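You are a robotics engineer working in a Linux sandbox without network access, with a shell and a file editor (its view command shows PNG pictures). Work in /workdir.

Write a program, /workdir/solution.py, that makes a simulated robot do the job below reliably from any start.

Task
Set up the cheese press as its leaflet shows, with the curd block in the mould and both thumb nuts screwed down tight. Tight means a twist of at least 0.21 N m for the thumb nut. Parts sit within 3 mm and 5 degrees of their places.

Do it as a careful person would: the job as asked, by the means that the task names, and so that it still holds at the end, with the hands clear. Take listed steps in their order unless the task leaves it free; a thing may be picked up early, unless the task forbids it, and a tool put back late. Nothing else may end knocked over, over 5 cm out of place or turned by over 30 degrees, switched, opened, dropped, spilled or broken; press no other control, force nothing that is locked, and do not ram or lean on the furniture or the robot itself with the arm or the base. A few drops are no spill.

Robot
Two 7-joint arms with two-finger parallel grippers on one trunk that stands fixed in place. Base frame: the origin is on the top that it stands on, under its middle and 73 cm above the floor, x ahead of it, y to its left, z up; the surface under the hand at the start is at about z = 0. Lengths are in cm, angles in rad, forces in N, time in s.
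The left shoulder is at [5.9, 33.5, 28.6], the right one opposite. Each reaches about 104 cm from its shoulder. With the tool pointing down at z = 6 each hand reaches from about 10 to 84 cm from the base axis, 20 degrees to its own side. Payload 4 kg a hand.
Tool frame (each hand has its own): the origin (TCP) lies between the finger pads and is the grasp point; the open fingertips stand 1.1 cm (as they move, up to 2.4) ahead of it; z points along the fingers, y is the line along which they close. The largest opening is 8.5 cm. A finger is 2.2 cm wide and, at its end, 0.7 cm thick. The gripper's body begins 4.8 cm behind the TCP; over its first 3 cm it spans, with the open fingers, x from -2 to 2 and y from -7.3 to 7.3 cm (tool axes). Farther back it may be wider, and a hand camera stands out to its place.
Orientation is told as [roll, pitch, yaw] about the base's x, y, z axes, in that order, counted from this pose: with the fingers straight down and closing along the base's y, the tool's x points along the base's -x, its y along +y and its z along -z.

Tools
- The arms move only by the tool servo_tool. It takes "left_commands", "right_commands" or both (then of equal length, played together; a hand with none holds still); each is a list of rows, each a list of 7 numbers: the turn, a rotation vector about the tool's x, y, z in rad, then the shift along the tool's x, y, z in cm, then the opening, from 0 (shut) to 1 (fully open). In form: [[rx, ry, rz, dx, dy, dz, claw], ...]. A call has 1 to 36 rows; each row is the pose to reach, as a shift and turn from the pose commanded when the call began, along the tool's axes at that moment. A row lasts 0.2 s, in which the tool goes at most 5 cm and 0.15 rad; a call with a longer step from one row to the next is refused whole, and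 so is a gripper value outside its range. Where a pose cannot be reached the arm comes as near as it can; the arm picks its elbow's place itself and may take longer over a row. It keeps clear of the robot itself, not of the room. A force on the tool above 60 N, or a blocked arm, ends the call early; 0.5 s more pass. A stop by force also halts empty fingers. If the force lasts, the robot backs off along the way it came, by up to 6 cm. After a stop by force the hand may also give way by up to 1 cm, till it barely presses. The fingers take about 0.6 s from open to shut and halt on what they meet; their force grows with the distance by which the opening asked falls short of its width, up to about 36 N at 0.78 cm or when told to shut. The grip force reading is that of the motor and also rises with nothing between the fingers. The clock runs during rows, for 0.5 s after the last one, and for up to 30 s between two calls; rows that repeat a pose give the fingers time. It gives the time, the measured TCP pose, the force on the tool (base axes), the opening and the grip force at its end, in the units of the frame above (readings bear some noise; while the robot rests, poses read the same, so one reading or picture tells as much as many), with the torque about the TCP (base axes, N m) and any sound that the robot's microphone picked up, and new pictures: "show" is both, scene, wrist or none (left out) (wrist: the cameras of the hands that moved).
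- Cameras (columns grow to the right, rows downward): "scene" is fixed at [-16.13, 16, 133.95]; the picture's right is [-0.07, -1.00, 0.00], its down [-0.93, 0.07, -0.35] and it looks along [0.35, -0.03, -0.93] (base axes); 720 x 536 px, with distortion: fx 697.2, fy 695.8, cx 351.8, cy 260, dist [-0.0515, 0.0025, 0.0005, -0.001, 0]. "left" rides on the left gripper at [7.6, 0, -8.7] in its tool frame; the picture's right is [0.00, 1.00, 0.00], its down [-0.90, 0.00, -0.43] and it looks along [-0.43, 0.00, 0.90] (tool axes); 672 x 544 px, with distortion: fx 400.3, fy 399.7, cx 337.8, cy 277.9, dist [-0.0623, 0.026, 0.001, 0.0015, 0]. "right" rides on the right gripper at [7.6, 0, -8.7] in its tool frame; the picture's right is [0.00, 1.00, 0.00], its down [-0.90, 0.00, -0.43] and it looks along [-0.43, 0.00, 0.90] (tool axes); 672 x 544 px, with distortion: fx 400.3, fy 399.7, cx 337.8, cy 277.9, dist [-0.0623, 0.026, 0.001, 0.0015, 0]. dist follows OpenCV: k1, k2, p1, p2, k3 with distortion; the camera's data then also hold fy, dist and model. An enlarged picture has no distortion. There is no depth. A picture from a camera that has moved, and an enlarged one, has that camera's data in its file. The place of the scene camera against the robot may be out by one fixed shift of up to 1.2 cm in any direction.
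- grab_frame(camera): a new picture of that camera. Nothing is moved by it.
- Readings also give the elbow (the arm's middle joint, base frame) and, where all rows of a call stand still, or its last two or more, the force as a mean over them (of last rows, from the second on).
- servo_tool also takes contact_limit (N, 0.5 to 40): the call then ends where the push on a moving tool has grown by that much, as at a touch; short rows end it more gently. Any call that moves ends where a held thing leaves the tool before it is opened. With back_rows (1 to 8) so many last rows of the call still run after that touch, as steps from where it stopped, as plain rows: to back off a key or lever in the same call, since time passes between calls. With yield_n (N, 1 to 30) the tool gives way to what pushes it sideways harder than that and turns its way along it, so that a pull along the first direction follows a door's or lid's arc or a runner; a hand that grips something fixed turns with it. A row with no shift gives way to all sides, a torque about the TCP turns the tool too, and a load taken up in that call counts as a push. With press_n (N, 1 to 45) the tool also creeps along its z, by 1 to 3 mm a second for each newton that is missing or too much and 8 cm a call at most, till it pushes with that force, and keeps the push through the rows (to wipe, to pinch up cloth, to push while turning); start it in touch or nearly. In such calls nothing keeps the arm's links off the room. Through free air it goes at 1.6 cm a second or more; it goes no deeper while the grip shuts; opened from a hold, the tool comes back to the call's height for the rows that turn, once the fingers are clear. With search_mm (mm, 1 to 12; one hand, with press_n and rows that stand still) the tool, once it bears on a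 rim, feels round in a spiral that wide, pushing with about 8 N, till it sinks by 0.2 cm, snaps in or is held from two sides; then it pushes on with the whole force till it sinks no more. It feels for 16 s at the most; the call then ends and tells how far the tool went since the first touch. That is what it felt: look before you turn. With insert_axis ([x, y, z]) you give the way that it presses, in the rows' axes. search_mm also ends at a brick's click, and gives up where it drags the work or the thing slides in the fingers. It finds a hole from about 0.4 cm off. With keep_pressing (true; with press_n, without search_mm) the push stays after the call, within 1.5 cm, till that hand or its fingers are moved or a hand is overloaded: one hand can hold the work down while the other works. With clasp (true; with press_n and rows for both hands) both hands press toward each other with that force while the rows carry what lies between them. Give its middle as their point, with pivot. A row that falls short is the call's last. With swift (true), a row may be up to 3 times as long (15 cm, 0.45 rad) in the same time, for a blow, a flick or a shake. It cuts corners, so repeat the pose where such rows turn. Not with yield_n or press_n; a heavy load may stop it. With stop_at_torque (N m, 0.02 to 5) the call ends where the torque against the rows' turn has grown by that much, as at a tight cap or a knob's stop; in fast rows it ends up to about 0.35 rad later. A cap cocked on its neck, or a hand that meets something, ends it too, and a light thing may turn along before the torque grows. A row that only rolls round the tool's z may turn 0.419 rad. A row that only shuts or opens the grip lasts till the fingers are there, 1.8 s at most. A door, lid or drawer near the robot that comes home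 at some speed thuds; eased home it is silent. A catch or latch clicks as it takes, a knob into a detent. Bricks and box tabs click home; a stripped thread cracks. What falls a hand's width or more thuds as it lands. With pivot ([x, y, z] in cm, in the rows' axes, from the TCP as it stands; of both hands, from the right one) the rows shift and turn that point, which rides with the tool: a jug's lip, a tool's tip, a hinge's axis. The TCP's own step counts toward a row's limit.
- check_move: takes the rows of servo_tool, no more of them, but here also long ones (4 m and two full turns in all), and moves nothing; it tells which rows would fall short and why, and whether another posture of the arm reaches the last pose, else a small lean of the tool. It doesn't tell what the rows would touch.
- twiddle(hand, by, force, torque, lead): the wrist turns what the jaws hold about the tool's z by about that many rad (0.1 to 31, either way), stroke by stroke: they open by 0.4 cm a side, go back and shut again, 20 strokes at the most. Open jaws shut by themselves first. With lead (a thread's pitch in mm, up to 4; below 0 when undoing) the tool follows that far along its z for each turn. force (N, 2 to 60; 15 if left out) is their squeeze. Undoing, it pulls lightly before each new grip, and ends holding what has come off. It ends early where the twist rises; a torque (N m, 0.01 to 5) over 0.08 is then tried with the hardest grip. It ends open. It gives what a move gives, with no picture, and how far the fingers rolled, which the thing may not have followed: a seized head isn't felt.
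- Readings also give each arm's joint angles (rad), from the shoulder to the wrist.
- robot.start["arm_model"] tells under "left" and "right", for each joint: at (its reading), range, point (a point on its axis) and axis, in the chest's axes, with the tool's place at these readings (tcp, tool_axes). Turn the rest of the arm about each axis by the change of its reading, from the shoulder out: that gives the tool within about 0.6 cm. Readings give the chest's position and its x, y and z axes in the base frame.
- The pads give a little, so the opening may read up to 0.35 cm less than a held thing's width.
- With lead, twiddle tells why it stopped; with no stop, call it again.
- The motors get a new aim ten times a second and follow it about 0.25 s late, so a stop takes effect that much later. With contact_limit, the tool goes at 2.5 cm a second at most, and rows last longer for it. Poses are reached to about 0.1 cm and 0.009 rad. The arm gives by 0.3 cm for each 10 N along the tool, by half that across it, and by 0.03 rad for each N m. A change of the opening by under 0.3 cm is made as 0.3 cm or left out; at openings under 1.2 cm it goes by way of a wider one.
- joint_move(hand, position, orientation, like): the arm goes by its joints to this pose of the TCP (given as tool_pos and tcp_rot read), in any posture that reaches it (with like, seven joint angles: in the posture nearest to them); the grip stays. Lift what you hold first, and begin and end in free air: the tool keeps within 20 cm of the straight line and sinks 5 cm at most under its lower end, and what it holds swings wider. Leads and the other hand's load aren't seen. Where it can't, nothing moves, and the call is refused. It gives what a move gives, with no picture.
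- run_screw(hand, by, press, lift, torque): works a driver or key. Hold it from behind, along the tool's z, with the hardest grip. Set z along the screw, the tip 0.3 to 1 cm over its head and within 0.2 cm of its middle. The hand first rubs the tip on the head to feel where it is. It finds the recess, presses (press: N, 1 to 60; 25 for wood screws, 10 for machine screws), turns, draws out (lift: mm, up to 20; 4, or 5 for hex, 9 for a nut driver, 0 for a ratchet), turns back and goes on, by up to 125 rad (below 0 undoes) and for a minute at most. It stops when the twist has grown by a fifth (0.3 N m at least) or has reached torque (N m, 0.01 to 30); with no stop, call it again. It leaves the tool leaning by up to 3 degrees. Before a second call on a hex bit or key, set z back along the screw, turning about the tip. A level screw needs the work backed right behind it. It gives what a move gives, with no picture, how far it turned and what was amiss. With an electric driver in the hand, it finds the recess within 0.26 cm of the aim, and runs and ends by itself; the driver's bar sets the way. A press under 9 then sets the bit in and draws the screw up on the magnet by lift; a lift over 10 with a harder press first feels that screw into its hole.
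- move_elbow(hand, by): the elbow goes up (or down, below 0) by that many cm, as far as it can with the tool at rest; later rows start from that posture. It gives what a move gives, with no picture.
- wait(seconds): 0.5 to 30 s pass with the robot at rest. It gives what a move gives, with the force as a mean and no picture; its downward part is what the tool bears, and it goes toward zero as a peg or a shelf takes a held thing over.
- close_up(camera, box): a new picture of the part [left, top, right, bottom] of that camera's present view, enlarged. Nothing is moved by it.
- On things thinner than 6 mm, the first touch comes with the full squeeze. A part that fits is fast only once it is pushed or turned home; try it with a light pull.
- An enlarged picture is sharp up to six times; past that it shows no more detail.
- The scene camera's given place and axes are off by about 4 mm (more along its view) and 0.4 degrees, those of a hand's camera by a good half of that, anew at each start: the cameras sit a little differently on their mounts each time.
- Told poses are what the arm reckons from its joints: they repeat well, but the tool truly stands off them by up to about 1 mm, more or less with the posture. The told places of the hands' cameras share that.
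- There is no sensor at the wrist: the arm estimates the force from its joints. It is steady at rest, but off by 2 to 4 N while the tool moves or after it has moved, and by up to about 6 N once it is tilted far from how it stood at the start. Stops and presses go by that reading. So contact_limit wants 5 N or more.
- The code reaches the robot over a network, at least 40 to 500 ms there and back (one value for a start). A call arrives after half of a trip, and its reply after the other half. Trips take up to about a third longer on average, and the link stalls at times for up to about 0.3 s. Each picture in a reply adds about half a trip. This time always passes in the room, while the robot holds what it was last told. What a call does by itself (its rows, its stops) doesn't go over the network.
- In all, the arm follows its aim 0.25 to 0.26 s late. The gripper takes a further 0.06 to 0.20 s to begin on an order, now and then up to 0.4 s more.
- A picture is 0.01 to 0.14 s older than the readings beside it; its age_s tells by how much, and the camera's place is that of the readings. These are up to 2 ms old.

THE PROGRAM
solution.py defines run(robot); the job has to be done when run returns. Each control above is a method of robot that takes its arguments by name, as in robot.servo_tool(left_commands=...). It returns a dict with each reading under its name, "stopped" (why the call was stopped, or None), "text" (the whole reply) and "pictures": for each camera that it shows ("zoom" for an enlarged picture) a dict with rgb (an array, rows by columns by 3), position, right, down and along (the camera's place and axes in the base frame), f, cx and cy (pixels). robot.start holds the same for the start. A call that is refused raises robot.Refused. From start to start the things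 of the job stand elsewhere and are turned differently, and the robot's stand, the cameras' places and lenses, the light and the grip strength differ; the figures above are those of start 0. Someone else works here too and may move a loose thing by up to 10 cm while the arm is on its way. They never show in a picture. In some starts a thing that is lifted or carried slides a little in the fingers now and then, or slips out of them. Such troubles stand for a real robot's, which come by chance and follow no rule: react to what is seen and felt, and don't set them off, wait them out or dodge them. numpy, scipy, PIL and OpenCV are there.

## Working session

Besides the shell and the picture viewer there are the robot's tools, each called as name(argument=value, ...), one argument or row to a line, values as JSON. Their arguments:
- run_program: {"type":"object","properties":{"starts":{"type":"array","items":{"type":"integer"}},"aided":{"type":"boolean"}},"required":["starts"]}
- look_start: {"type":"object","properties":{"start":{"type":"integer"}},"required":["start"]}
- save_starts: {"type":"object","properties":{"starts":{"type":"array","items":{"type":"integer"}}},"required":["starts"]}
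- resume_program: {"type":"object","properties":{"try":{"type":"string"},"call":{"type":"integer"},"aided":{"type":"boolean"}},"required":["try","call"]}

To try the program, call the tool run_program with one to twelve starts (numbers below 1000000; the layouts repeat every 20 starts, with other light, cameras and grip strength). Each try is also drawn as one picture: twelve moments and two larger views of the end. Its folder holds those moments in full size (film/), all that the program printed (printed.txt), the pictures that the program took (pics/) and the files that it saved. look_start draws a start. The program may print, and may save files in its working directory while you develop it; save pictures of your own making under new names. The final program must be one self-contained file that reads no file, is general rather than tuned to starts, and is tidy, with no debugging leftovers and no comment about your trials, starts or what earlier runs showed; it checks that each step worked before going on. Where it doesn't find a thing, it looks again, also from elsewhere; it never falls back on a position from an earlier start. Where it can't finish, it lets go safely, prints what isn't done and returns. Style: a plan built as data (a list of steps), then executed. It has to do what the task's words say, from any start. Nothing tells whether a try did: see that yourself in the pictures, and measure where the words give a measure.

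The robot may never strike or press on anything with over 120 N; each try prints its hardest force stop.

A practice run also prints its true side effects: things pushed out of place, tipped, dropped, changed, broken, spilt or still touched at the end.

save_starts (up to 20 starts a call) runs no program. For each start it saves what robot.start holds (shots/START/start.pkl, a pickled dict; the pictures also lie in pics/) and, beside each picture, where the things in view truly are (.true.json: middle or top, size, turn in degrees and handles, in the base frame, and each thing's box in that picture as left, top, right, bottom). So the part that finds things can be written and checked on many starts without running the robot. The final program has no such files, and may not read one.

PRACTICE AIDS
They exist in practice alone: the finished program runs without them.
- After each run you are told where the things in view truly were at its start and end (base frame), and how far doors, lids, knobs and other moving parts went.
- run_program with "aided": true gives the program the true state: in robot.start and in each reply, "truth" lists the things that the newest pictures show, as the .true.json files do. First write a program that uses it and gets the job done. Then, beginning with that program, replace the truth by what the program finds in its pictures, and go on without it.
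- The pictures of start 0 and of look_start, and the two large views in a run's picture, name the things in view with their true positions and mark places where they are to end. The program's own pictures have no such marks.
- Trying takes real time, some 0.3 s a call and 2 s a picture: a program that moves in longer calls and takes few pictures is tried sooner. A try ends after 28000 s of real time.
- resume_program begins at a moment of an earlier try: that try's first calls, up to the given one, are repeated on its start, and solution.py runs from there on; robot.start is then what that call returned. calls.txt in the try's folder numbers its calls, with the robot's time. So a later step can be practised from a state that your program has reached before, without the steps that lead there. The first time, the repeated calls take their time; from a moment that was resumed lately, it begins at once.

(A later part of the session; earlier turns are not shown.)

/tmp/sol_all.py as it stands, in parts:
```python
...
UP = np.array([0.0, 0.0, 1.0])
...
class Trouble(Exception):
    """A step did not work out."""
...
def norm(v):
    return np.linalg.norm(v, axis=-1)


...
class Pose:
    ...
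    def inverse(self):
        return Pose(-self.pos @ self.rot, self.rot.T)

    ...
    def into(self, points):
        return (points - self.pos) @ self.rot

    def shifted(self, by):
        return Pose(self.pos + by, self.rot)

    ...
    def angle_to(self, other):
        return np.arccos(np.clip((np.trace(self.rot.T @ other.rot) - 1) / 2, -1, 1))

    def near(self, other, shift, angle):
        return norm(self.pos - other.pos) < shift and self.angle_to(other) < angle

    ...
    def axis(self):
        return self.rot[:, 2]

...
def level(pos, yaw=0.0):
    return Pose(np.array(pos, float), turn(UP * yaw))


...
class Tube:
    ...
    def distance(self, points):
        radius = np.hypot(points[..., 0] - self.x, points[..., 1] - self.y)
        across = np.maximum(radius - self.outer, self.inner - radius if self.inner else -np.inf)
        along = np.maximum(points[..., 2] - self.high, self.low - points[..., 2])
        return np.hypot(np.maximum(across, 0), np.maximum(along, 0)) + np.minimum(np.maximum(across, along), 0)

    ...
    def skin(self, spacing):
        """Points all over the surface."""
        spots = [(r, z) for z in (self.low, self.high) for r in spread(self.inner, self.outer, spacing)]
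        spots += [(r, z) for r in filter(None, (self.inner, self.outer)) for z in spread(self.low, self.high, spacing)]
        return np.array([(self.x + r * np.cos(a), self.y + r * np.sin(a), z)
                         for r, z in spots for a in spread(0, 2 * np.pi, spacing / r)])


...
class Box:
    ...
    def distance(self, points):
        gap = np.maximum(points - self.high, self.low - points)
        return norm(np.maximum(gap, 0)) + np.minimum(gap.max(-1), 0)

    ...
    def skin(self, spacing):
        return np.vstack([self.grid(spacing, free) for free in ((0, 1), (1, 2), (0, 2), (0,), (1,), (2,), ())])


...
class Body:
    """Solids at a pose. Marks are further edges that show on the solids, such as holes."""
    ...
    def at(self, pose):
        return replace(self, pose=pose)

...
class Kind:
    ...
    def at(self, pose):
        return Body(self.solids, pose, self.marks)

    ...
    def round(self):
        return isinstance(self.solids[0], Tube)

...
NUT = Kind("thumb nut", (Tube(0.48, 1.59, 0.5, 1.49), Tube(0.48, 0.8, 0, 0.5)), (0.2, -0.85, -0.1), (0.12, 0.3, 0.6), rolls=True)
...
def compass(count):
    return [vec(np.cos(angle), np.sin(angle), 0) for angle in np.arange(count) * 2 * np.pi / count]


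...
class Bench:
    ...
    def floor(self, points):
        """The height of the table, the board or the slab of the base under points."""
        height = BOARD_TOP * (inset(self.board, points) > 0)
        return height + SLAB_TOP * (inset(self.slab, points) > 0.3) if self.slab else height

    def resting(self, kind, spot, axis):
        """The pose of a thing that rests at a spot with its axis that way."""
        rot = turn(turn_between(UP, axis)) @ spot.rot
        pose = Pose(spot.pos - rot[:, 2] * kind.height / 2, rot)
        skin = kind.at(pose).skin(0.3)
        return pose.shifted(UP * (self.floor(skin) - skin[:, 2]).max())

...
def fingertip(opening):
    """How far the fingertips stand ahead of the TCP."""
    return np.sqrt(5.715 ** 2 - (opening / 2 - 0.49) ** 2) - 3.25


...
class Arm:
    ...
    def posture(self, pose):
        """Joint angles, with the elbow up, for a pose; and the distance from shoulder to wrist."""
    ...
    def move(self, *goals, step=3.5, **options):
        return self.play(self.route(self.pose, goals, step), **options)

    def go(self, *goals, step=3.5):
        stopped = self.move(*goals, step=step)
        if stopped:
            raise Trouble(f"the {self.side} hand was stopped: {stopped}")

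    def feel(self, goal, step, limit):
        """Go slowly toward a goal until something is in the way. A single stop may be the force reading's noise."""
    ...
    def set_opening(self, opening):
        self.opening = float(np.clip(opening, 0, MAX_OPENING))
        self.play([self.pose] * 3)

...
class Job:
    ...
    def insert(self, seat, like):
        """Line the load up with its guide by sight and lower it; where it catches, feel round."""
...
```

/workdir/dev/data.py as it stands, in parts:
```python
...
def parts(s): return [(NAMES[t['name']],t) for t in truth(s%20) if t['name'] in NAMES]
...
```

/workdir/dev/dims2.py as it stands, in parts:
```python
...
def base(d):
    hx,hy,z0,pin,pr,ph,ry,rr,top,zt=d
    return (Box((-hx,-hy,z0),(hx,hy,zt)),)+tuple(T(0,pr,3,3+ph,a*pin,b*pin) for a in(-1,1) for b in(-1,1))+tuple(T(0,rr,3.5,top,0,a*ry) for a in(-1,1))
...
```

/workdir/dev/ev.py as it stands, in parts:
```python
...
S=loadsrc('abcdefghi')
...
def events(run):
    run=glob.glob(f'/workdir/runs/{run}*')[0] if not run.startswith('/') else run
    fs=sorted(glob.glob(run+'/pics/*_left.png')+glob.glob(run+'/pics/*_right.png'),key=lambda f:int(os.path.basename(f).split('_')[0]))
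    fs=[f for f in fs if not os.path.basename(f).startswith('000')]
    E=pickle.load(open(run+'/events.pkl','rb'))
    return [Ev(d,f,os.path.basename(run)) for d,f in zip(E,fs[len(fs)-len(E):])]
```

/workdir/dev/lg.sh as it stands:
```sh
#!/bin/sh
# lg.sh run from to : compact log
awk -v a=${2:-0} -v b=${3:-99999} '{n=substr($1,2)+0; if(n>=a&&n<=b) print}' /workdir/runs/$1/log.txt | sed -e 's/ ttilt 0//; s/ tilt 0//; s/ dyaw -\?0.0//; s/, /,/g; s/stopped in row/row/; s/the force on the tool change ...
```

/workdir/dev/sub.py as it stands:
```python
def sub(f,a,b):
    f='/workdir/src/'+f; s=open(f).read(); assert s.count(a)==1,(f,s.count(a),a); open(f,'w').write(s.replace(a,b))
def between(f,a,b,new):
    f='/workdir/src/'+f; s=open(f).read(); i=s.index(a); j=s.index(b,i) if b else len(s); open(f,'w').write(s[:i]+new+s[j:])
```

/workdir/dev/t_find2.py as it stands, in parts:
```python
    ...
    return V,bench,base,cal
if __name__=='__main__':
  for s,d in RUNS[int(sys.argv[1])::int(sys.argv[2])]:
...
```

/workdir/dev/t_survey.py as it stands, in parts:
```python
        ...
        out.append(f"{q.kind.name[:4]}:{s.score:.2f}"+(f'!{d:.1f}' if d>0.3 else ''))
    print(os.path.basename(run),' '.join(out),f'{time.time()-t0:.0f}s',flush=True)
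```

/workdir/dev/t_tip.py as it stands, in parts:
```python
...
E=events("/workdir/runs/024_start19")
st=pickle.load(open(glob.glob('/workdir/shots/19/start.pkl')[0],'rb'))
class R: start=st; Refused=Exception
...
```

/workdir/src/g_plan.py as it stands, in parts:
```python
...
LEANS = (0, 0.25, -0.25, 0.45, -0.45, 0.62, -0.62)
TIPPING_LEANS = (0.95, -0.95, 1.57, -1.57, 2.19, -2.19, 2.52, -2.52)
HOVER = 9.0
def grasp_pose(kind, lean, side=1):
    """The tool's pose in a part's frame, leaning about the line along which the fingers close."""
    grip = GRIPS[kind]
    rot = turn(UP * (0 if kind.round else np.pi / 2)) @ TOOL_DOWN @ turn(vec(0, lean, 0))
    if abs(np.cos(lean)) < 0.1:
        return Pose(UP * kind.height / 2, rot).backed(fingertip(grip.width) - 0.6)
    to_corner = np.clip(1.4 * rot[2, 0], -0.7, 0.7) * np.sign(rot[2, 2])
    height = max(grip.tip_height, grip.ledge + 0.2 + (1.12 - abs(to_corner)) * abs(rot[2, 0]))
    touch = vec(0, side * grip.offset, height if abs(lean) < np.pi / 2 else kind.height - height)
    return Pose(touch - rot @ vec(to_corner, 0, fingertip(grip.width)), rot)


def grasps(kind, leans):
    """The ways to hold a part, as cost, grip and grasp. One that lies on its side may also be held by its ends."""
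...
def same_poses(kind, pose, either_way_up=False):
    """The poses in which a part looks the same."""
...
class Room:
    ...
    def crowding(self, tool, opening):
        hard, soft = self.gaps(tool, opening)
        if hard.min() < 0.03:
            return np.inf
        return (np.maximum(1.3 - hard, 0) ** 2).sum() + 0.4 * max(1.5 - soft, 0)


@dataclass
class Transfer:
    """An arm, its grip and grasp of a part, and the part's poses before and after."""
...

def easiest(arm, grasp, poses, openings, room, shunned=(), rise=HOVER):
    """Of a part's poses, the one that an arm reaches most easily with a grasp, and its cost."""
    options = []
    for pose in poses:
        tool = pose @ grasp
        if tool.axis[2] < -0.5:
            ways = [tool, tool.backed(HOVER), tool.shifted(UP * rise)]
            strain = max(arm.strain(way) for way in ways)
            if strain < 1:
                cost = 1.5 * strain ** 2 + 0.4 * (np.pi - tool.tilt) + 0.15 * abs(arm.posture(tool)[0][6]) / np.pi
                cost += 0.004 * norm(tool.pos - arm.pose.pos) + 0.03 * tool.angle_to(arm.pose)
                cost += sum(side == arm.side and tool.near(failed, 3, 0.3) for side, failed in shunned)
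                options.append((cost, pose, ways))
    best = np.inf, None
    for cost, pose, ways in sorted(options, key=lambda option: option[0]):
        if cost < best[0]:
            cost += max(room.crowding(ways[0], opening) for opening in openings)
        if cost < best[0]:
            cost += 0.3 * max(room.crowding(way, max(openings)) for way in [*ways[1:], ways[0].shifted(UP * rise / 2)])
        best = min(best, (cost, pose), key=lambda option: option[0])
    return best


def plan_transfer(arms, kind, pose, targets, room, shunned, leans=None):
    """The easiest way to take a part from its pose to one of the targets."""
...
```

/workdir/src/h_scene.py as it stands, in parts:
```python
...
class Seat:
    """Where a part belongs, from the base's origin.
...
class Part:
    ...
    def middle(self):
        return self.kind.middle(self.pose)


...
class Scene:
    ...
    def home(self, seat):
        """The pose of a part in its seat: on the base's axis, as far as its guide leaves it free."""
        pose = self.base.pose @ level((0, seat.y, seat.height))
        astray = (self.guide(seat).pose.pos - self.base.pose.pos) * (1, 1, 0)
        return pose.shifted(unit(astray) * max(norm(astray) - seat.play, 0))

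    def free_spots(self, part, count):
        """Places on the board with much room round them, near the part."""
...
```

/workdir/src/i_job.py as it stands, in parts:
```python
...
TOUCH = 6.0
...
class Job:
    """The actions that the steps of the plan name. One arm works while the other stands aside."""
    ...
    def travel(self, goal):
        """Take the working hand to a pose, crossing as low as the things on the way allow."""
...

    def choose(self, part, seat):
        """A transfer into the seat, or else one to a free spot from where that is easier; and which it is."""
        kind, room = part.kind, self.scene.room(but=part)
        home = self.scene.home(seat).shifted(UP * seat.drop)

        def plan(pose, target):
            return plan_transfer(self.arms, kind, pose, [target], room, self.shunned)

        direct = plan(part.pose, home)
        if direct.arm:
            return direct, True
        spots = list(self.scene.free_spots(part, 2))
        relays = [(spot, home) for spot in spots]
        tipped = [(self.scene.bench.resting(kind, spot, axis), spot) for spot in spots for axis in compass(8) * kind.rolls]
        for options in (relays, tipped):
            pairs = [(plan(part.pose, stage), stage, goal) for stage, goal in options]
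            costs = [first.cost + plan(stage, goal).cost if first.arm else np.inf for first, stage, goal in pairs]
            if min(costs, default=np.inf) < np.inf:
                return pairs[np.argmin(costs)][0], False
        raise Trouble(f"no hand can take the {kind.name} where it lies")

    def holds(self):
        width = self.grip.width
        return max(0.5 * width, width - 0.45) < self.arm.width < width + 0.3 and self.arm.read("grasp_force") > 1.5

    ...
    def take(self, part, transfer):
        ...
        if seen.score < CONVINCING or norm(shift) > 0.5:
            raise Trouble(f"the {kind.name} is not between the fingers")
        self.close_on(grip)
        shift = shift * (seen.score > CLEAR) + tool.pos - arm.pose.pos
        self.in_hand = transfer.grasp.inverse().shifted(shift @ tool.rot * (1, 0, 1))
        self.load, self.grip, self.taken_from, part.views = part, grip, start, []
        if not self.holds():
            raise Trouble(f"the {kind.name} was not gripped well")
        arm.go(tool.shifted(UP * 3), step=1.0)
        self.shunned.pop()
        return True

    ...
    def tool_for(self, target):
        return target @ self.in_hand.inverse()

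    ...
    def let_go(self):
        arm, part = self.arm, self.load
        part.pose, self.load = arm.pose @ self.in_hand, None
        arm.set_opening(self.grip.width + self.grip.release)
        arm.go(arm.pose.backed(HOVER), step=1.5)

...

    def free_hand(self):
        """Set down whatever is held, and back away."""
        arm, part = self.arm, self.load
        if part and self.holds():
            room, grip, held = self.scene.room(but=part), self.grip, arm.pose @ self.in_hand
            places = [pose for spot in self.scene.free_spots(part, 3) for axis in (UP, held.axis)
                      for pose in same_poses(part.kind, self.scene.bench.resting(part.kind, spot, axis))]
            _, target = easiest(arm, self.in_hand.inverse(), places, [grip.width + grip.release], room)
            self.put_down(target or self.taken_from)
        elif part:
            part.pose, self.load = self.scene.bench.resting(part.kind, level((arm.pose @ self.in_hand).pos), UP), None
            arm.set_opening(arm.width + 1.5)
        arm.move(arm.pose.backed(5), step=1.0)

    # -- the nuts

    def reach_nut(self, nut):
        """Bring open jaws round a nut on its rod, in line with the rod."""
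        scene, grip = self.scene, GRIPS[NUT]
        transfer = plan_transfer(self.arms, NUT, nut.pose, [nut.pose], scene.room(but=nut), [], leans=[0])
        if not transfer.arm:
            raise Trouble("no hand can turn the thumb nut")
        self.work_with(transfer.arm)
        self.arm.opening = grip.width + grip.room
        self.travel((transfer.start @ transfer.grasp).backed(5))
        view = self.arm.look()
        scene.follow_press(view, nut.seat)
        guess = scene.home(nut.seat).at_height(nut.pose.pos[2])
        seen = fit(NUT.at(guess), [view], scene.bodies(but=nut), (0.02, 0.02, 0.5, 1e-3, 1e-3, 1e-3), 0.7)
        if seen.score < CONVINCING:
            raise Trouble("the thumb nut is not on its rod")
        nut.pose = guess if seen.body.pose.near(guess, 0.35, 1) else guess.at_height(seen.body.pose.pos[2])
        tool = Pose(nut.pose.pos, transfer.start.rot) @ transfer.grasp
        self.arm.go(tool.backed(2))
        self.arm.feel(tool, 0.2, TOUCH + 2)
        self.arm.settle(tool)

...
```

View /tmp/a.png

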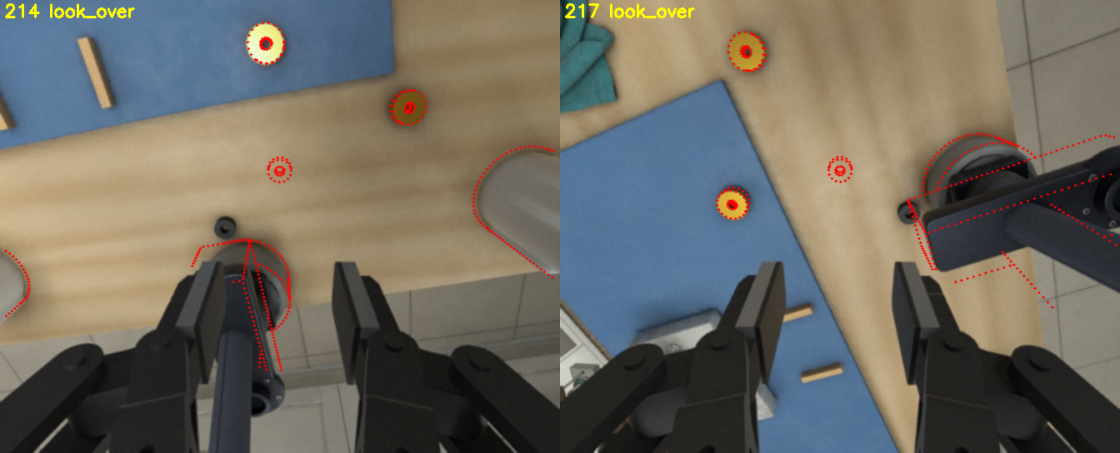

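View /tmp/b.png

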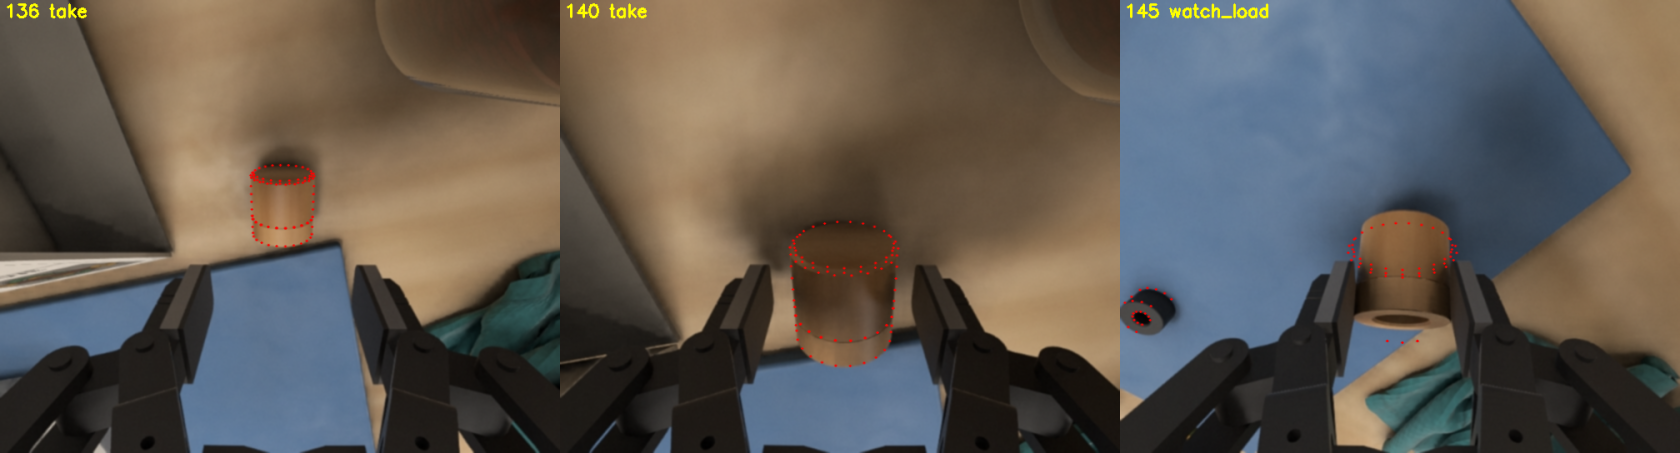

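```bash
cd /workdir && python - <<'EOF'
import sys; sys.path.insert(0,'/workdir/dev')
from ev import *
for e in events('/workdir/runs/039_start60'):
    if 136<=e.call<=149:
        t=[t for t in e.truth if t['name']=='pressing block'][0]
        print(e.call,e.tool.pos.round(2),e.w,'tip z %.2f'%(e.tool.pos[2]-S.fingertip(e.w)),t['centre'],t['tilt'],t['yaw'],'in tool',e.tool.into(np.array(t['centre'])).round(2),e.load and e.tool.into(e.load.middle).round(2))
EOF
sed -n '140,146p' runs/039_start60/calls.txt; dev/lg.sh 039_start55 262 425 150 | grep -v "  base\|BASE again\|on press\|hand freed" | head -48
```

```text
136 [ 57.52 -15.8   12.61] 5.47 tip z 10.60 [57.5, -15.8, 1.9] 91 -104.0 in tool [ 0.    0.03 10.71] None
140 [ 57.53 -15.78   3.59] 5.47 tip z 1.58 [57.5, -15.8, 1.9] 91 -104.0 in tool [-0.02  0.03  1.69] None
145 [ 43.18 -13.38   7.53] 3.8 tip z 5.24 [43.1, -13.5, 4.5] 142 -95.0 in tool [-0.13  0.03  3.03] [-0.08  0.    1.66]
147 [ 43.27 -13.37   7.54] 3.8 tip z 5.25 [43.2, -13.5, 4.5] 142 -95.0 in tool [-0.13  0.04  3.04] [-0.08  0.    1.66]
149 [ 43.28 -13.37   7.55] 3.8 tip z 5.26 [43.2, -13.5, 4.5] 142 -95.0 in tool [-0.13  0.04  3.05] [-0.08  0.    1.66]
140 388.2 s grab_frame
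141 389.9 s servo_tool
142 391.5 s servo_tool
143 395.4 s servo_tool
144 396.3 s servo_tool
145 396.4 s grab_frame
146 397.9 s servo_tool
[267 t658]  take True w 3.2 23.3 0.54/119/0.19 j3 -0.195
[268 t662]   STOP servo_tool row 12 (right hand): the held thing left the tool; the commanded pose is now th F [-1.3,-0.5,-0.5]
[288 t701]   follow True thumb nut at [37.5,-9.5,1.7] tilt 180 err [0.04,0.23,-0.06] ttilt 180 0.06/333/0.34 0.06(0.00)/333/0.34 +35
[288 t701]  found again thumb nut at [37.5,-9.5,1.7] tilt 180 err [0.04,0.23,-0.06] ttilt 180
[288 t701] TROUBLE in choose no hand can take the thumb nut where it lies 
[307 t757]   follow True thumb nut at [37.5,-9.5,1.7] tilt 180 err [0.05,0.22,-0.05] ttilt 180 0.74/328/0.04 0.75/352/0.03 +17
[307 t757]  found again thumb nut at [37.5,-9.5,1.7] tilt 180 err [0.05,0.22,-0.05] ttilt 180
[307 t757] CHOOSE thumb nut left cost 5.3 yaw -166>180 lean 55>35 to [27.9,-7.7,2.6] RELAY
[312 t794]   follow True thumb nut at [37.5,-9.5,1.7] tilt 180 err [0.03,0.17,-0.05] ttilt 180 0.77/119/0.26 0.52/381/0.21 +17
[317 t804]  take True w 3.07 22.8 0.66/204/0.13 j3 -0.492
[320 t810]   load thumb nut at [27.2,-7.8,5.6] tilt 90 err [-0.04,0.02,-0.01] ttilt 89 0.65/127/0.04 0.25/143/0.07 0.15/167/0.03
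[323 t816]   lower left -0.00 F [0.3,1.0,1.3]
[325 t819] CHOOSE thumb nut left cost 2.9 yaw -180>-105 lean 36>54 to [40.5,21.3,18.1] direct
[331 t843]   follow True thumb nut at [27.0,-7.7,2.6] tilt 90 err [-0.06,0.0,0.09] ttilt 90 0.83/86/0.10 0.83/86/0.00 +21
[337 t852]  take True w 3.07 22.1 0.85/147/0.00 j3 -0.522
[340 t860]   load thumb nut at [40.5,21.3,24.3] err [-0.0,0.04,0.43] ttilt 12 0.51/110/0.18 0.50/111/0.32 0.23/131/0.23
[343 t865]   STOP servo_tool row 8 (left hand): F [-2.3,-0.7,4.5]
[344 t867]   STOP servo_tool row 5 (left hand): F [-2.6,-1.2,3.3]
[344 t867]   lower left 2.06 F [-2.6,-1.2,3.3]
[348 t871]   load thumb nut at [40.6,21.4,24.4] err [0.05,0.01,0.45] ttilt 11 0.51/111/0.19 0.53/111/0.31 0.29/130/0.23
[351 t878]   STOP servo_tool row 18 (left hand): F [-2.2,0.2,4.7]
[352 t880]   STOP servo_tool row 5 (left hand): F [-2.2,0.9,3.6]
[352 t880]   lower left 1.03 F [-2.2,0.9,3.6]
[356 t884]   load thumb nut at [40.5,21.3,24.4] err [0.05,-0.04,0.46] ttilt 11 0.52/113/0.18 0.54/113/0.33 0.25/131/0.23
[359 t889]   STOP servo_tool row 8 (left hand): F [-1.5,-1.0,4.6]
[360 t891]   STOP servo_tool row 5 (left hand): F [-1.1,-1.1,4.3]
[360 t891]   lower left 2.06 F [-1.1,-1.1,4.3]
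[364 t895]   load thumb nut at [40.5,21.3,24.3] err [0.03,-0.01,0.5] ttilt 11 0.49/112/0.20 0.50/112/0.31 0.27/131/0.25
[367 t900]   STOP servo_tool row 10 (left hand): F [-1.3,1.1,2.4]
[368 t902]   STOP servo_tool row 4 (left hand): F [-0.7,-0.9,2.3]
[368 t902]   lower left 2.05 F [-0.7,-0.9,2.3]
[372 t906]   load thumb nut at [40.5,21.2,24.3] err [0.02,0.03,0.53] ttilt 11 0.52/113/0.19 0.51/113/0.31 0.25/131/0.25
[375 t911]   STOP servo_tool row 9 (left hand): F [0.0,1.8,4.8]
[376 t912]   STOP servo_tool row 4 (left hand): F [0.0,1.5,3.8]
[376 t912]   lower left 1.98 F [0.0,1.5,3.8]
[380 t917]   load thumb nut at [40.5,21.2,24.2] err [0.05,-0.02,0.3] ttilt 11 0.54/112/0.21 0.54/112/0.29 0.26/131/0.37
[383 t924]   STOP servo_tool row 21 (left hand): F [-1.9,-0.6,2.4]
[384 t926]   STOP servo_tool row 4 (left hand): F [-2.2,-0.4,2.7]
[384 t926]   lower left 0.79 F [-2.2,-0.4,2.7]
[388 t930]   load thumb nut at [40.6,21.4,24.3] err [-0.0,0.04,0.32] ttilt 11 0.52/114/0.08 0.19/121/0.02 0.31/131/0.18
[391 t936]   STOP servo_tool row 10 (left hand): F [-2.9,1.1,5.3]
[392 t937]   STOP servo_tool row 5 (left hand): F [-0.2,2.7,2.9]
[392 t937]   lower left 1.85 F [-0.2,2.7,2.9]
[396 t948]   load thumb nut at [27.1,-7.7,5.6] tilt 90 err [-0.23,0.01,0.09] ttilt 96 0.66/113/0.12 0.60/114/0.13 0.54/116/0.17
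[399 t954]   lower left 0.07 F [-0.7,-0.2,3.5]
[422 t1003]   follow True thumb nut at [27.5,-7.7,2.6] tilt 90 err [-0.04,-0.01,-0.01] ttilt 90 0.78/275/0.44 0.78/275/0.44 +43
[422 t1003]  found again thumb nut at [27.5,-7.7,2.6] tilt 90 err [-0.04,-0.01,-0.01] ttilt 90
[422 t1003] CHOOSE thumb nut left cost 2.9 yaw -179>30 lean 36>54 to [40.5,21.2,18.1] direct
```

```bash
cd /workdir && cp -r src /tmp/src_039 && python - <<'EOF'
import sys; sys.path.insert(0,'/workdir/dev')
from sub import *
sub('g_plan.py',"TIPPING_LEANS = (0.95, -0.95, 1.57, -1.57, 2.19, -2.19, 2.52, -2.52)","TIPPING_LEANS = (0.95, -0.95, 1.57, -1.57, 2.19, -2.19, 2.52, -2.52, 3.14)")
sub('g_plan.py',"return Pose(UP * kind.height / 2, rot).backed(fingertip(grip.width) - 0.6)","return Pose(UP * kind.height / 2, rot).backed(fingertip(grip.width) - min(kind.radius - 0.4, 1.5))")
between('g_plan.py',"def easiest(",None,'''def easiest(arm, grasp, poses, openings, room, shunned=(), placing=True):
    """Of a part's poses, each given with a cost, the one that is cheapest for an arm with a grasp; and its cost.

    A part is always brought in from straight above, but may if need be be drawn out along the tool.
    """
    options = []
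    for pose, cost in poses:
        tool = pose @ grasp
        if tool.axis[2] < -0.5:
            ways = [tool, tool.backed(HOVER), tool.shifted(UP * (HOVER + 5 * placing))]
            strain = max(arm.strain(way) for way in ways)
            if strain < 1:
                cost += 1.5 * strain ** 2 + 0.4 * (np.pi - tool.tilt) + 0.15 * abs(arm.posture(tool)[0][6]) / np.pi
                cost += 0.004 * norm(tool.pos - arm.pose.pos) + 0.03 * tool.angle_to(arm.pose)
                cost += sum(side == arm.side and tool.near(failed, 3, 0.3) for side, failed in shunned)
                options.append((cost, pose, ways))
    best = np.inf, None
    for cost, pose, (tool, backed, above) in sorted(options, key=lambda option: option[0]):
        if cost < best[0]:
            cost += max(room.crowding(tool, opening) for opening in openings)
        if cost < best[0]:
            upward = room.crowding_up_to(tool, above, max(openings))
            cost += 0.3 * max(room.crowding(backed, max(openings)), upward if placing else min(upward, 10))
        best = min(best, (cost, pose), key=lambda option: option[0])
    return best


def planner(arms, kind, targets, room, shunned=(), leans=None):
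    """A function that gives the easiest transfer of a part from a pose to one of the targets, which have costs."""
    holds = list(product(grasps(kind, leans), arms))
    ends = [(end, cost) for target, cost in targets for end in same_poses(kind, target)]

    @lru_cache(maxsize=None)
    def landing(index):
        (_, grip, grasp), arm = holds[index]
        return easiest(arm, grasp, ends, (grip.width, grip.width + grip.release), room, shunned)

    def plan(pose):
        best, starts = Transfer(np.inf), [(start, 0) for start in same_poses(kind, pose, kind.reversible)]
        for index, ((cost, grip, grasp), arm) in enumerate(holds):
            if cost < best.cost:
                effort, start = easiest(arm, grasp, starts, (grip.width, grip.width + grip.room), room, shunned, placing=False)
                cost += effort
            if cost < best.cost:
                effort, target = landing(index)
                best = min(best, Transfer(cost + effort, arm, grip, grasp, start, target), key=lambda option: option.cost)
        return best

    return plan

''')
sub('g_plan.py','''        return (np.maximum(1.3 - hard, 0) ** 2).sum() + 0.4 * max(1.5 - soft, 0)
''','''        return (np.maximum(1.3 - hard, 0) ** 2).sum() + 0.4 * max(1.5 - soft, 0)

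    def crowding_up_to(self, tool, above, opening):
        return max(self.crowding(way, opening) for way in (above, above.shifted((tool.pos - above.pos) / 2)))
''')
between('i_job.py',"    def choose(self","    def holds(self",'''    def choose(self, part, seat):
        """The first of the fewest transfers that bring a part into its seat, and whether it is the only one.

        On the way the part may be set down at free spots: as it lies now, on its side, and upright.
        """
        scene, kind, room = self.scene, part.kind, self.scene.room(but=part)
        targets = [(scene.home(seat).shifted(UP * seat.drop), 0)]
        for axes in ([], [UP], compass(8) * kind.rolls, [part.pose.axis]):
            plan = planner(self.arms, kind, targets, room, self.shunned)
            stages = [scene.bench.resting(kind, spot, axis) for axis, spot in product(axes, scene.free_spots(part, 4))]
            targets = targets + [(stage, cost) for stage in stages if np.isfinite(cost := plan(stage).cost)]
            transfer = planner(self.arms, kind, targets, room, self.shunned)(part.pose)
            if transfer.arm:
                return transfer, not axes
        raise Trouble(f"no hand can take the {kind.name} where it lies")

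''')
sub('i_job.py',"""        arm.go(tool.shifted(UP * 3), step=1.0)
        self.shunned.pop()""","""        free_above = np.isfinite(self.scene.room(but=part).crowding_up_to(tool, tool.shifted(UP * HOVER), arm.width))
        arm.go(tool.shifted(UP * 3) if free_above else tool.backed(HOVER), step=1.0)
        self.shunned.pop()""")
sub('i_job.py',"transfer = plan_transfer(self.arms, NUT, nut.pose, [nut.pose], scene.room(but=nut), [], leans=[0])","transfer = planner(self.arms, NUT, [(nut.pose, 0)], scene.room(but=nut), leans=[0])(nut.pose)")
between('i_job.py',"    def free_hand(self","    # -- the nuts",'''    def free_hand(self):
        """Set down whatever is held, by feel, since it may sit anyhow in the fingers; and back away."""
        arm, part = self.arm, self.load
        if part and self.holds():
            room, grip, held = self.scene.room(but=part), self.grip, arm.pose @ self.in_hand
            places = [(pose, 0) for spot in self.scene.free_spots(part, 3) for axis in (UP, held.axis)
                      for pose in same_poses(part.kind, self.scene.bench.resting(part.kind, spot, axis))]
            _, target = easiest(arm, self.in_hand.inverse(), places, [grip.width + grip.release], room)
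            tool = self.tool_for(target or self.taken_from)
            self.travel(tool.shifted(UP * 3.5))
            arm.feel(tool, 0.1, TOUCH)
            self.let_go()
        elif part:
            part.pose, self.load = self.scene.bench.resting(part.kind, level((arm.pose @ self.in_hand).pos), UP), None
            arm.set_opening(arm.width + 1.5)
        arm.move(arm.pose.backed(5), step=1.0)

''')
EOF
tail -5 src/g_plan.py; head -3 src/h_scene.py
cat > dev/t_mc.py <<'EOF'
"""planner completeness: t_mc.py KIND attitude(up|down|side) n seed"""
import sys; sys.path.insert(0,'/workdir/dev')
from ev import *
import time,copy
RUNS=['039_start50','039_start51','039_start53','039_start56','039_start58','039_start59','038_start12','038_start14','038_start41','038_start48']
st=pickle.load(open(glob.glob('/workdir/shots/19/start.pkl')[0],'rb'))
class R: start=st; Refused=Exception
seats={S.COLLAR:S.Seat(15.1,S.ROD_TOP,y=7.2,drop=.2),S.NUT:S.Seat(17.05,S.ROD_TOP,y=7.2),S.BLOCK:S.Seat(9.5,10.7,S.LID,play=.05),S.LID:S.Seat(7.9,9.5,S.MOULD),S.CURD:S.Seat(3.9,9.5,S.MOULD,drop=3.),S.MOULD:S.Seat(3.9,5.8,S.STAND),S.STAND:S.Seat(3.4,4.8,S.DISH),S.DISH:S.Seat(3,3.8),S.BAR:S.Seat(13.5,S.ROD_TOP)}
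D=lambda x:int(round(np.degrees(x)))
def job_at(e):
    j=S.Job(R); j.scene=e.scene; sc=j.scene
    sc.rests=[S.Body(S.BAR_RESTS,S.level((sc.base.pose.pos[0]-15,sc.base.pose.pos[1],2.2)))]
    return j
def chain(j,part,seat):
    out=[]
    for n in range(6):
        try: T,direct=j.choose(part,seat)
        except S.Trouble as t: return out+['FAIL']
        a,b=T.start@T.grasp,T.target@T.grasp
        out.append(f"{T.arm.side[0]}{T.cost:.1f} {180-D(a.tilt)}>{180-D(b.tilt)} t{D(T.target.tilt)}"+' HOME'*direct+f' {T.target.pos[:2].round(0)}'*(not direct))
        if direct: return out
        part.pose=T.target
    return out+['LOOP']
if __name__=='__main__':
    k=getattr(S,sys.argv[1]); att=sys.argv[2]; rng=np.random.default_rng(int(sys.argv[4])); fails=0; T0=time.time()
    for trial in range(int(sys.argv[3])):
        E=events('/workdir/runs/'+RUNS[rng.integers(len(RUNS))])
        loads=[i for i,e in enumerate(E) if e.load and e.load.kind is k and E[i-1].by=='take']; i=loads[rng.integers(len(loads))]
        e=E[i-1]; j=job_at(e); part=e.parts[E[i].parts.index(E[i].load)]; p0=part.middle; sc=j.scene
        ax={'up':S.UP,'down':-S.UP}.get(att,S.compass(24)[rng.integers(24)])
        while True:
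            a=rng.uniform(0,6.3); u=rng.uniform(0,1)*rng.integers(2)*(att!='up')
            p=p0+(sc.base.pose.pos-p0)*u+rng.uniform(3,10)*np.array([np.cos(a),np.sin(a),0])
            pose=sc.bench.resting(k,S.level(p,part.pose.yaw+rng.uniform(-.5,.5)),ax); sk=k.at(pose).skin(.4)
            if min(b.distance(sk).min() for b in [q.body for q in e.parts if q is not part]+sc.bench.screens+sc.rests)>0.05 and np.ptp(sc.bench.floor(sk))==0: break
        part.pose=pose; t0=time.time(); out=chain(j,part,seats[k]); bad=out[-1] in('FAIL','LOOP'); fails+=bad
        if bad or len(sys.argv)>5: print(e.run,p[:2].round(1),'base',sc.base.pose.pos[:2].round(1),ax.round(1),out,f'{time.time()-t0:.0f}s',flush=True)
    print(sys.argv[1:],'fails',fails,f'{time.time()-T0:.0f}s')
EOF
cat > /tmp/t1.py <<'EOF'
import sys; sys.path.insert(0,'/workdir/dev')
from t_mc import *
for run,call,k in (('039_start52',321,S.NUT),('039_start63',241,S.COLLAR),('039_start55',288,S.NUT)):
    e=[e for e in events('/workdir/runs/'+run) if e.call<=call][-1]; j=job_at(e)
    part=min([p for p in e.parts if p.kind is k and not p.seat],key=lambda p:-p.pose.tilt+p.pose.pos[0]*.01)
    if run.endswith('55'): part.pose=j.scene.bench.resting(k,S.level((37.5,-9.5,1)),-S.UP)
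    t0=time.time(); print(run,part.middle.round(1),chain(j,part,seats[k]),time.time()-t0)
EOF
python /tmp/t1.py
```

```text
                best = min(best, Transfer(cost + effort, arm, grip, grasp, start, target), key=lambda option: option.cost)
        return best

    return plan



# ---------------------------------------------------------------------------- keeping track of things
039_start52 [ 16.5 -14.8   0.7] ['l7.8 55>35 t90 [25. 35.]', 'l3.0 36>54 t0 HOME'] 19.182796001434326
039_start63 [7.5 0.6 0.6] ['l7.7 36>36 t0 HOME'] 1.4702837467193604
039_start55 [37.5 -9.5  1.7] ['l7.7 55>35 t90 [ 36. -10.]', 'r2.5 36>54 t0 HOME'] 22.598719120025635
```

```bash
cd /workdir && ls && wc -l src/*.py && cat src/a_head.py src/g_plan.py
```

```text
__pycache__
build.sh
dev
pics
runs
shots
solution.py
src
start0
  102 src/a_head.py
  114 src/b_shapes.py
  189 src/c_view.py
   70 src/d_parts.py
  139 src/e_find.py
  188 src/f_arm.py
  162 src/g_plan.py
  195 src/h_scene.py
  398 src/i_job.py
   41 src/j_run.py
 1598 total
"""Set up the cheese press: stack its parts in the leaflet's order and tighten both thumb nuts.

Lengths are in cm, angles in rad. The parts are found by fitting their shapes to the pictures of
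the hand cameras. PLAN, at the end of the file, lists the steps; run() works through it.
"""
from dataclasses import dataclass, field, replace
from functools import lru_cache
from itertools import islice, product

import cv2
import numpy as np
from scipy.spatial.transform import Rotation

UP = np.array([0.0, 0.0, 1.0])
TOOL_DOWN = np.diag([-1.0, 1.0, -1.0])


class Trouble(Exception):
    """A step did not work out."""


# ------------------------------------------------------------------------------------- geometry

def vec(*values):
    return np.array(values, float)


def norm(v):
    return np.linalg.norm(v, axis=-1)


def unit(v):
    return v / np.maximum(norm(v), 1e-9)[..., None]


def wrap(angle):
    return (angle + np.pi) % (2 * np.pi) - np.pi


def turn(rotvec):
    return Rotation.from_rotvec(rotvec).as_matrix()


def turn_between(a, b):
    """The shortest turn that takes direction a to direction b, as a rotation vector."""
    axis = np.cross(a, b)
    if norm(axis) < 1e-6 and a @ b < 0:
        axis = np.cross(a, vec(0.6, 0.8, 0))
    return unit(axis) * np.arccos(np.clip(a @ b, -1, 1))


@dataclass(frozen=True)
class Pose:
    pos: np.ndarray
    rot: np.ndarray = field(default_factory=lambda: np.eye(3))

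    def __matmul__(self, other):
        return Pose(self.out(other.pos), self.rot @ other.rot)

    def inverse(self):
        return Pose(-self.pos @ self.rot, self.rot.T)

    def out(self, points):
        return points @ self.rot.T + self.pos

    def into(self, points):
        return (points - self.pos) @ self.rot

    def shifted(self, by):
        return Pose(self.pos + by, self.rot)

    def at_height(self, z):
        return Pose(vec(*self.pos[:2], z), self.rot)

    def nudged(self, step):
        return Pose(self.pos + step[:3], turn(step[3:]) @ self.rot)

    def backed(self, by):
        return self.shifted(-by * self.axis)

    def angle_to(self, other):
        return np.arccos(np.clip((np.trace(self.rot.T @ other.rot) - 1) / 2, -1, 1))

    def near(self, other, shift, angle):
        return norm(self.pos - other.pos) < shift and self.angle_to(other) < angle

    @property
    def axis(self):
        return self.rot[:, 2]

    @property
    def tilt(self):
        return np.arccos(np.clip(self.rot[2, 2], -1, 1))

    @property
    def yaw(self):
        return np.arctan2(self.rot[1, 0], self.rot[0, 0])


def level(pos, yaw=0.0):
    return Pose(np.array(pos, float), turn(UP * yaw))


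# ------------------------------------------------------------------------------- choosing grasps

@dataclass(frozen=True)
class Grip:
    """How a kind of part is held: the fingertips stand at tip_height on it and stay above its ledge.

    room and release are added to the opening for taking and letting go; offset is from the part's axis.
    The jaws close by each of the squeezes in turn until the grip is firm enough.
    """
    width: float
    tip_height: float
    ledge: float = 0.0
    room: float = 1.7
    release: float = 1.0
    offset: float = 0.0
    squeezes: tuple = (MAX_OPENING,)


GRIPS = {
    DISH: Grip(0.3, 0.7, ledge=0.4, room=2.0, offset=4.72),
    STAND: Grip(7.3, 1.3, ledge=1.1, room=1.2, release=0.7),
    MOULD: Grip(6.2, 3.6),
    CURD: Grip(5.2, 2.9, squeezes=(0.25, 0.3, 0.35, 0.4, 0.45)),
    LID: Grip(2.0, 1.5, ledge=0.65),
    BLOCK: Grip(3.8, 2.0),
    BAR: Grip(3.2, 0.25),
    COLLAR: Grip(2.4, 0.2),
    NUT: Grip(3.2, 0.4),
}
LEANS = (0, 0.25, -0.25, 0.45, -0.45, 0.62, -0.62)
TIPPING_LEANS = (0.95, -0.95, 1.57, -1.57, 2.19, -2.19, 2.52, -2.52, 3.14)
HOVER = 9.0


def grasp_pose(kind, lean, side=1):
    """The tool's pose in a part's frame, leaning about the line along which the fingers close."""
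    grip = GRIPS[kind]
    rot = turn(UP * (0 if kind.round else np.pi / 2)) @ TOOL_DOWN @ turn(vec(0, lean, 0))
    if abs(np.cos(lean)) < 0.1:
        return Pose(UP * kind.height / 2, rot).backed(fingertip(grip.width) - min(kind.radius - 0.4, 1.5))
    to_corner = np.clip(1.4 * rot[2, 0], -0.7, 0.7) * np.sign(rot[2, 2])
    height = max(grip.tip_height, grip.ledge + 0.2 + (1.12 - abs(to_corner)) * abs(rot[2, 0]))
    touch = vec(0, side * grip.offset, height if abs(lean) < np.pi / 2 else kind.height - height)
    return Pose(touch - rot @ vec(to_corner, 0, fingertip(grip.width)), rot)


def grasps(kind, leans):
    """The ways to hold a part, as cost, grip and grasp. One that lies on its side may also be held by its ends."""
    grip = GRIPS[kind]
    for lean, side in product(leans or LEANS + TIPPING_LEANS * kind.rolls, (1, -1) if grip.offset else (1,)):
        yield 0.8 * abs(np.sin(lean)), grip, grasp_pose(kind, lean, side)
    for roll in (np.pi / 2, -np.pi / 2) * (kind.rolls and not leans):
        grasp = Pose(UP * kind.height / 2, turn(vec(roll, 0, 0)))
        yield 1.5, replace(grip, width=kind.height), grasp.backed(fingertip(kind.height) - 0.6 * kind.radius)


def same_poses(kind, pose, either_way_up=False):
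    """The poses in which a part looks the same."""
    if kind.round:
        heading = np.arctan2(pose.axis[1], pose.axis[0]) if pose.tilt > 0.05 else 0.0
        pose = Pose(pose.pos, turn(turn_between(UP, pose.axis)) @ turn(UP * heading))
    poses = [pose @ level((0, 0, 0), spin) for spin in np.arange(0, 6.2, np.pi / 12 if kind.round else np.pi)]
    return poses + [spun @ Pose(UP * kind.height, turn(vec(0, np.pi, 0))) for spun in poses if either_way_up]


def same_pose_near(kind, pose, like):
    return min(same_poses(kind, pose, kind.reversible), key=like.angle_to)


@lru_cache(maxsize=None)
def hand_shape(opening):
    fingers = finger_solids(opening)
    skins = [solid.skin(0.8 if solid in fingers[:4] else 2.0) for solid in fingers + WRIST]
    return fingers + WRIST, np.vstack(skins)


class Room:
    """The things that a hand has to keep clear of. The soft ones may be brushed if need be."""

    def __init__(self, hard, soft, rods):
        self.hard, self.soft, self.rods, self.rod_skin = hard, soft, rods, rods.skin(0.7)

    def gaps(self, tool, opening, load=None):
        """The distance from the hand, with the points of its load, to each hard thing and to the soft ones."""
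        solids, skin = hand_shape(round(opening, 1))
        points = tool.out(skin if load is None else np.vstack([skin, load]))
        near = [body for body in self.hard if body.distance(tool.pos - np.outer((0, 12, 24), tool.axis)).min() < 16]
        to_rods = min(self.rods.distance(points).min(), Body(solids, tool).distance(self.rod_skin).min())
        return vec(to_rods, *(body.distance(points).min() for body in near)), self.soft.distance(points).min()

    def crowding(self, tool, opening):
        hard, soft = self.gaps(tool, opening)
        if hard.min() < 0.03:
            return np.inf
        return (np.maximum(1.3 - hard, 0) ** 2).sum() + 0.4 * max(1.5 - soft, 0)

    def crowding_up_to(self, tool, above, opening):
        return max(self.crowding(way, opening) for way in (above, above.shifted((tool.pos - above.pos) / 2)))


@dataclass
class Transfer:
    """An arm, its grip and grasp of a part, and the part's poses before and after."""
    cost: float
    arm: Arm = None
    grip: Grip = None
    grasp: Pose = None
    start: Pose = None
    target: Pose = None


def easiest(arm, grasp, poses, openings, room, shunned=(), placing=True):
    """Of a part's poses, each given with a cost, the one that is cheapest for an arm with a grasp; and its cost.

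    A part is always brought in from straight above, but may if need be be drawn out along the tool.
    """
    options = []
    for pose, cost in poses:
        tool = pose @ grasp
        if tool.axis[2] < -0.5:
            ways = [tool, tool.backed(HOVER), tool.shifted(UP * (HOVER + 5 * placing))]
            strain = max(arm.strain(way) for way in ways)
            if strain < 1:
                cost += 1.5 * strain ** 2 + 0.4 * (np.pi - tool.tilt) + 0.15 * abs(arm.posture(tool)[0][6]) / np.pi
                cost += 0.004 * norm(tool.pos - arm.pose.pos) + 0.03 * tool.angle_to(arm.pose)
                cost += sum(side == arm.side and tool.near(failed, 3, 0.3) for side, failed in shunned)
                options.append((cost, pose, ways))
    best = np.inf, None
    for cost, pose, (tool, backed, above) in sorted(options, key=lambda option: option[0]):
        if cost < best[0]:
            cost += max(room.crowding(tool, opening) for opening in openings)
        if cost < best[0]:
            upward = room.crowding_up_to(tool, above, max(openings))
            cost += 0.3 * max(room.crowding(backed, max(openings)), upward if placing else min(upward, 10))
        best = min(best, (cost, pose), key=lambda option: option[0])
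    return best


def planner(arms, kind, targets, room, shunned=(), leans=None):
    """A function that gives the easiest transfer of a part from a pose to one of the targets, which have costs."""
    holds = list(product(grasps(kind, leans), arms))
    ends = [(end, cost) for target, cost in targets for end in same_poses(kind, target)]

    @lru_cache(maxsize=None)
    def landing(index):
        (_, grip, grasp), arm = holds[index]
        return easiest(arm, grasp, ends, (grip.width, grip.width + grip.release), room, shunned)

    def plan(pose):
        best, starts = Transfer(np.inf), [(start, 0) for start in same_poses(kind, pose, kind.reversible)]
        for index, ((cost, grip, grasp), arm) in enumerate(holds):
            if cost < best.cost:
                effort, start = easiest(arm, grasp, starts, (grip.width, grip.width + grip.room), room, shunned, placing=False)
                cost += effort
            if cost < best.cost:
                effort, target = landing(index)
                best = min(best, Transfer(cost + effort, arm, grip, grasp, start, target), key=lambda option: option.cost)
        return best

    return plan
```

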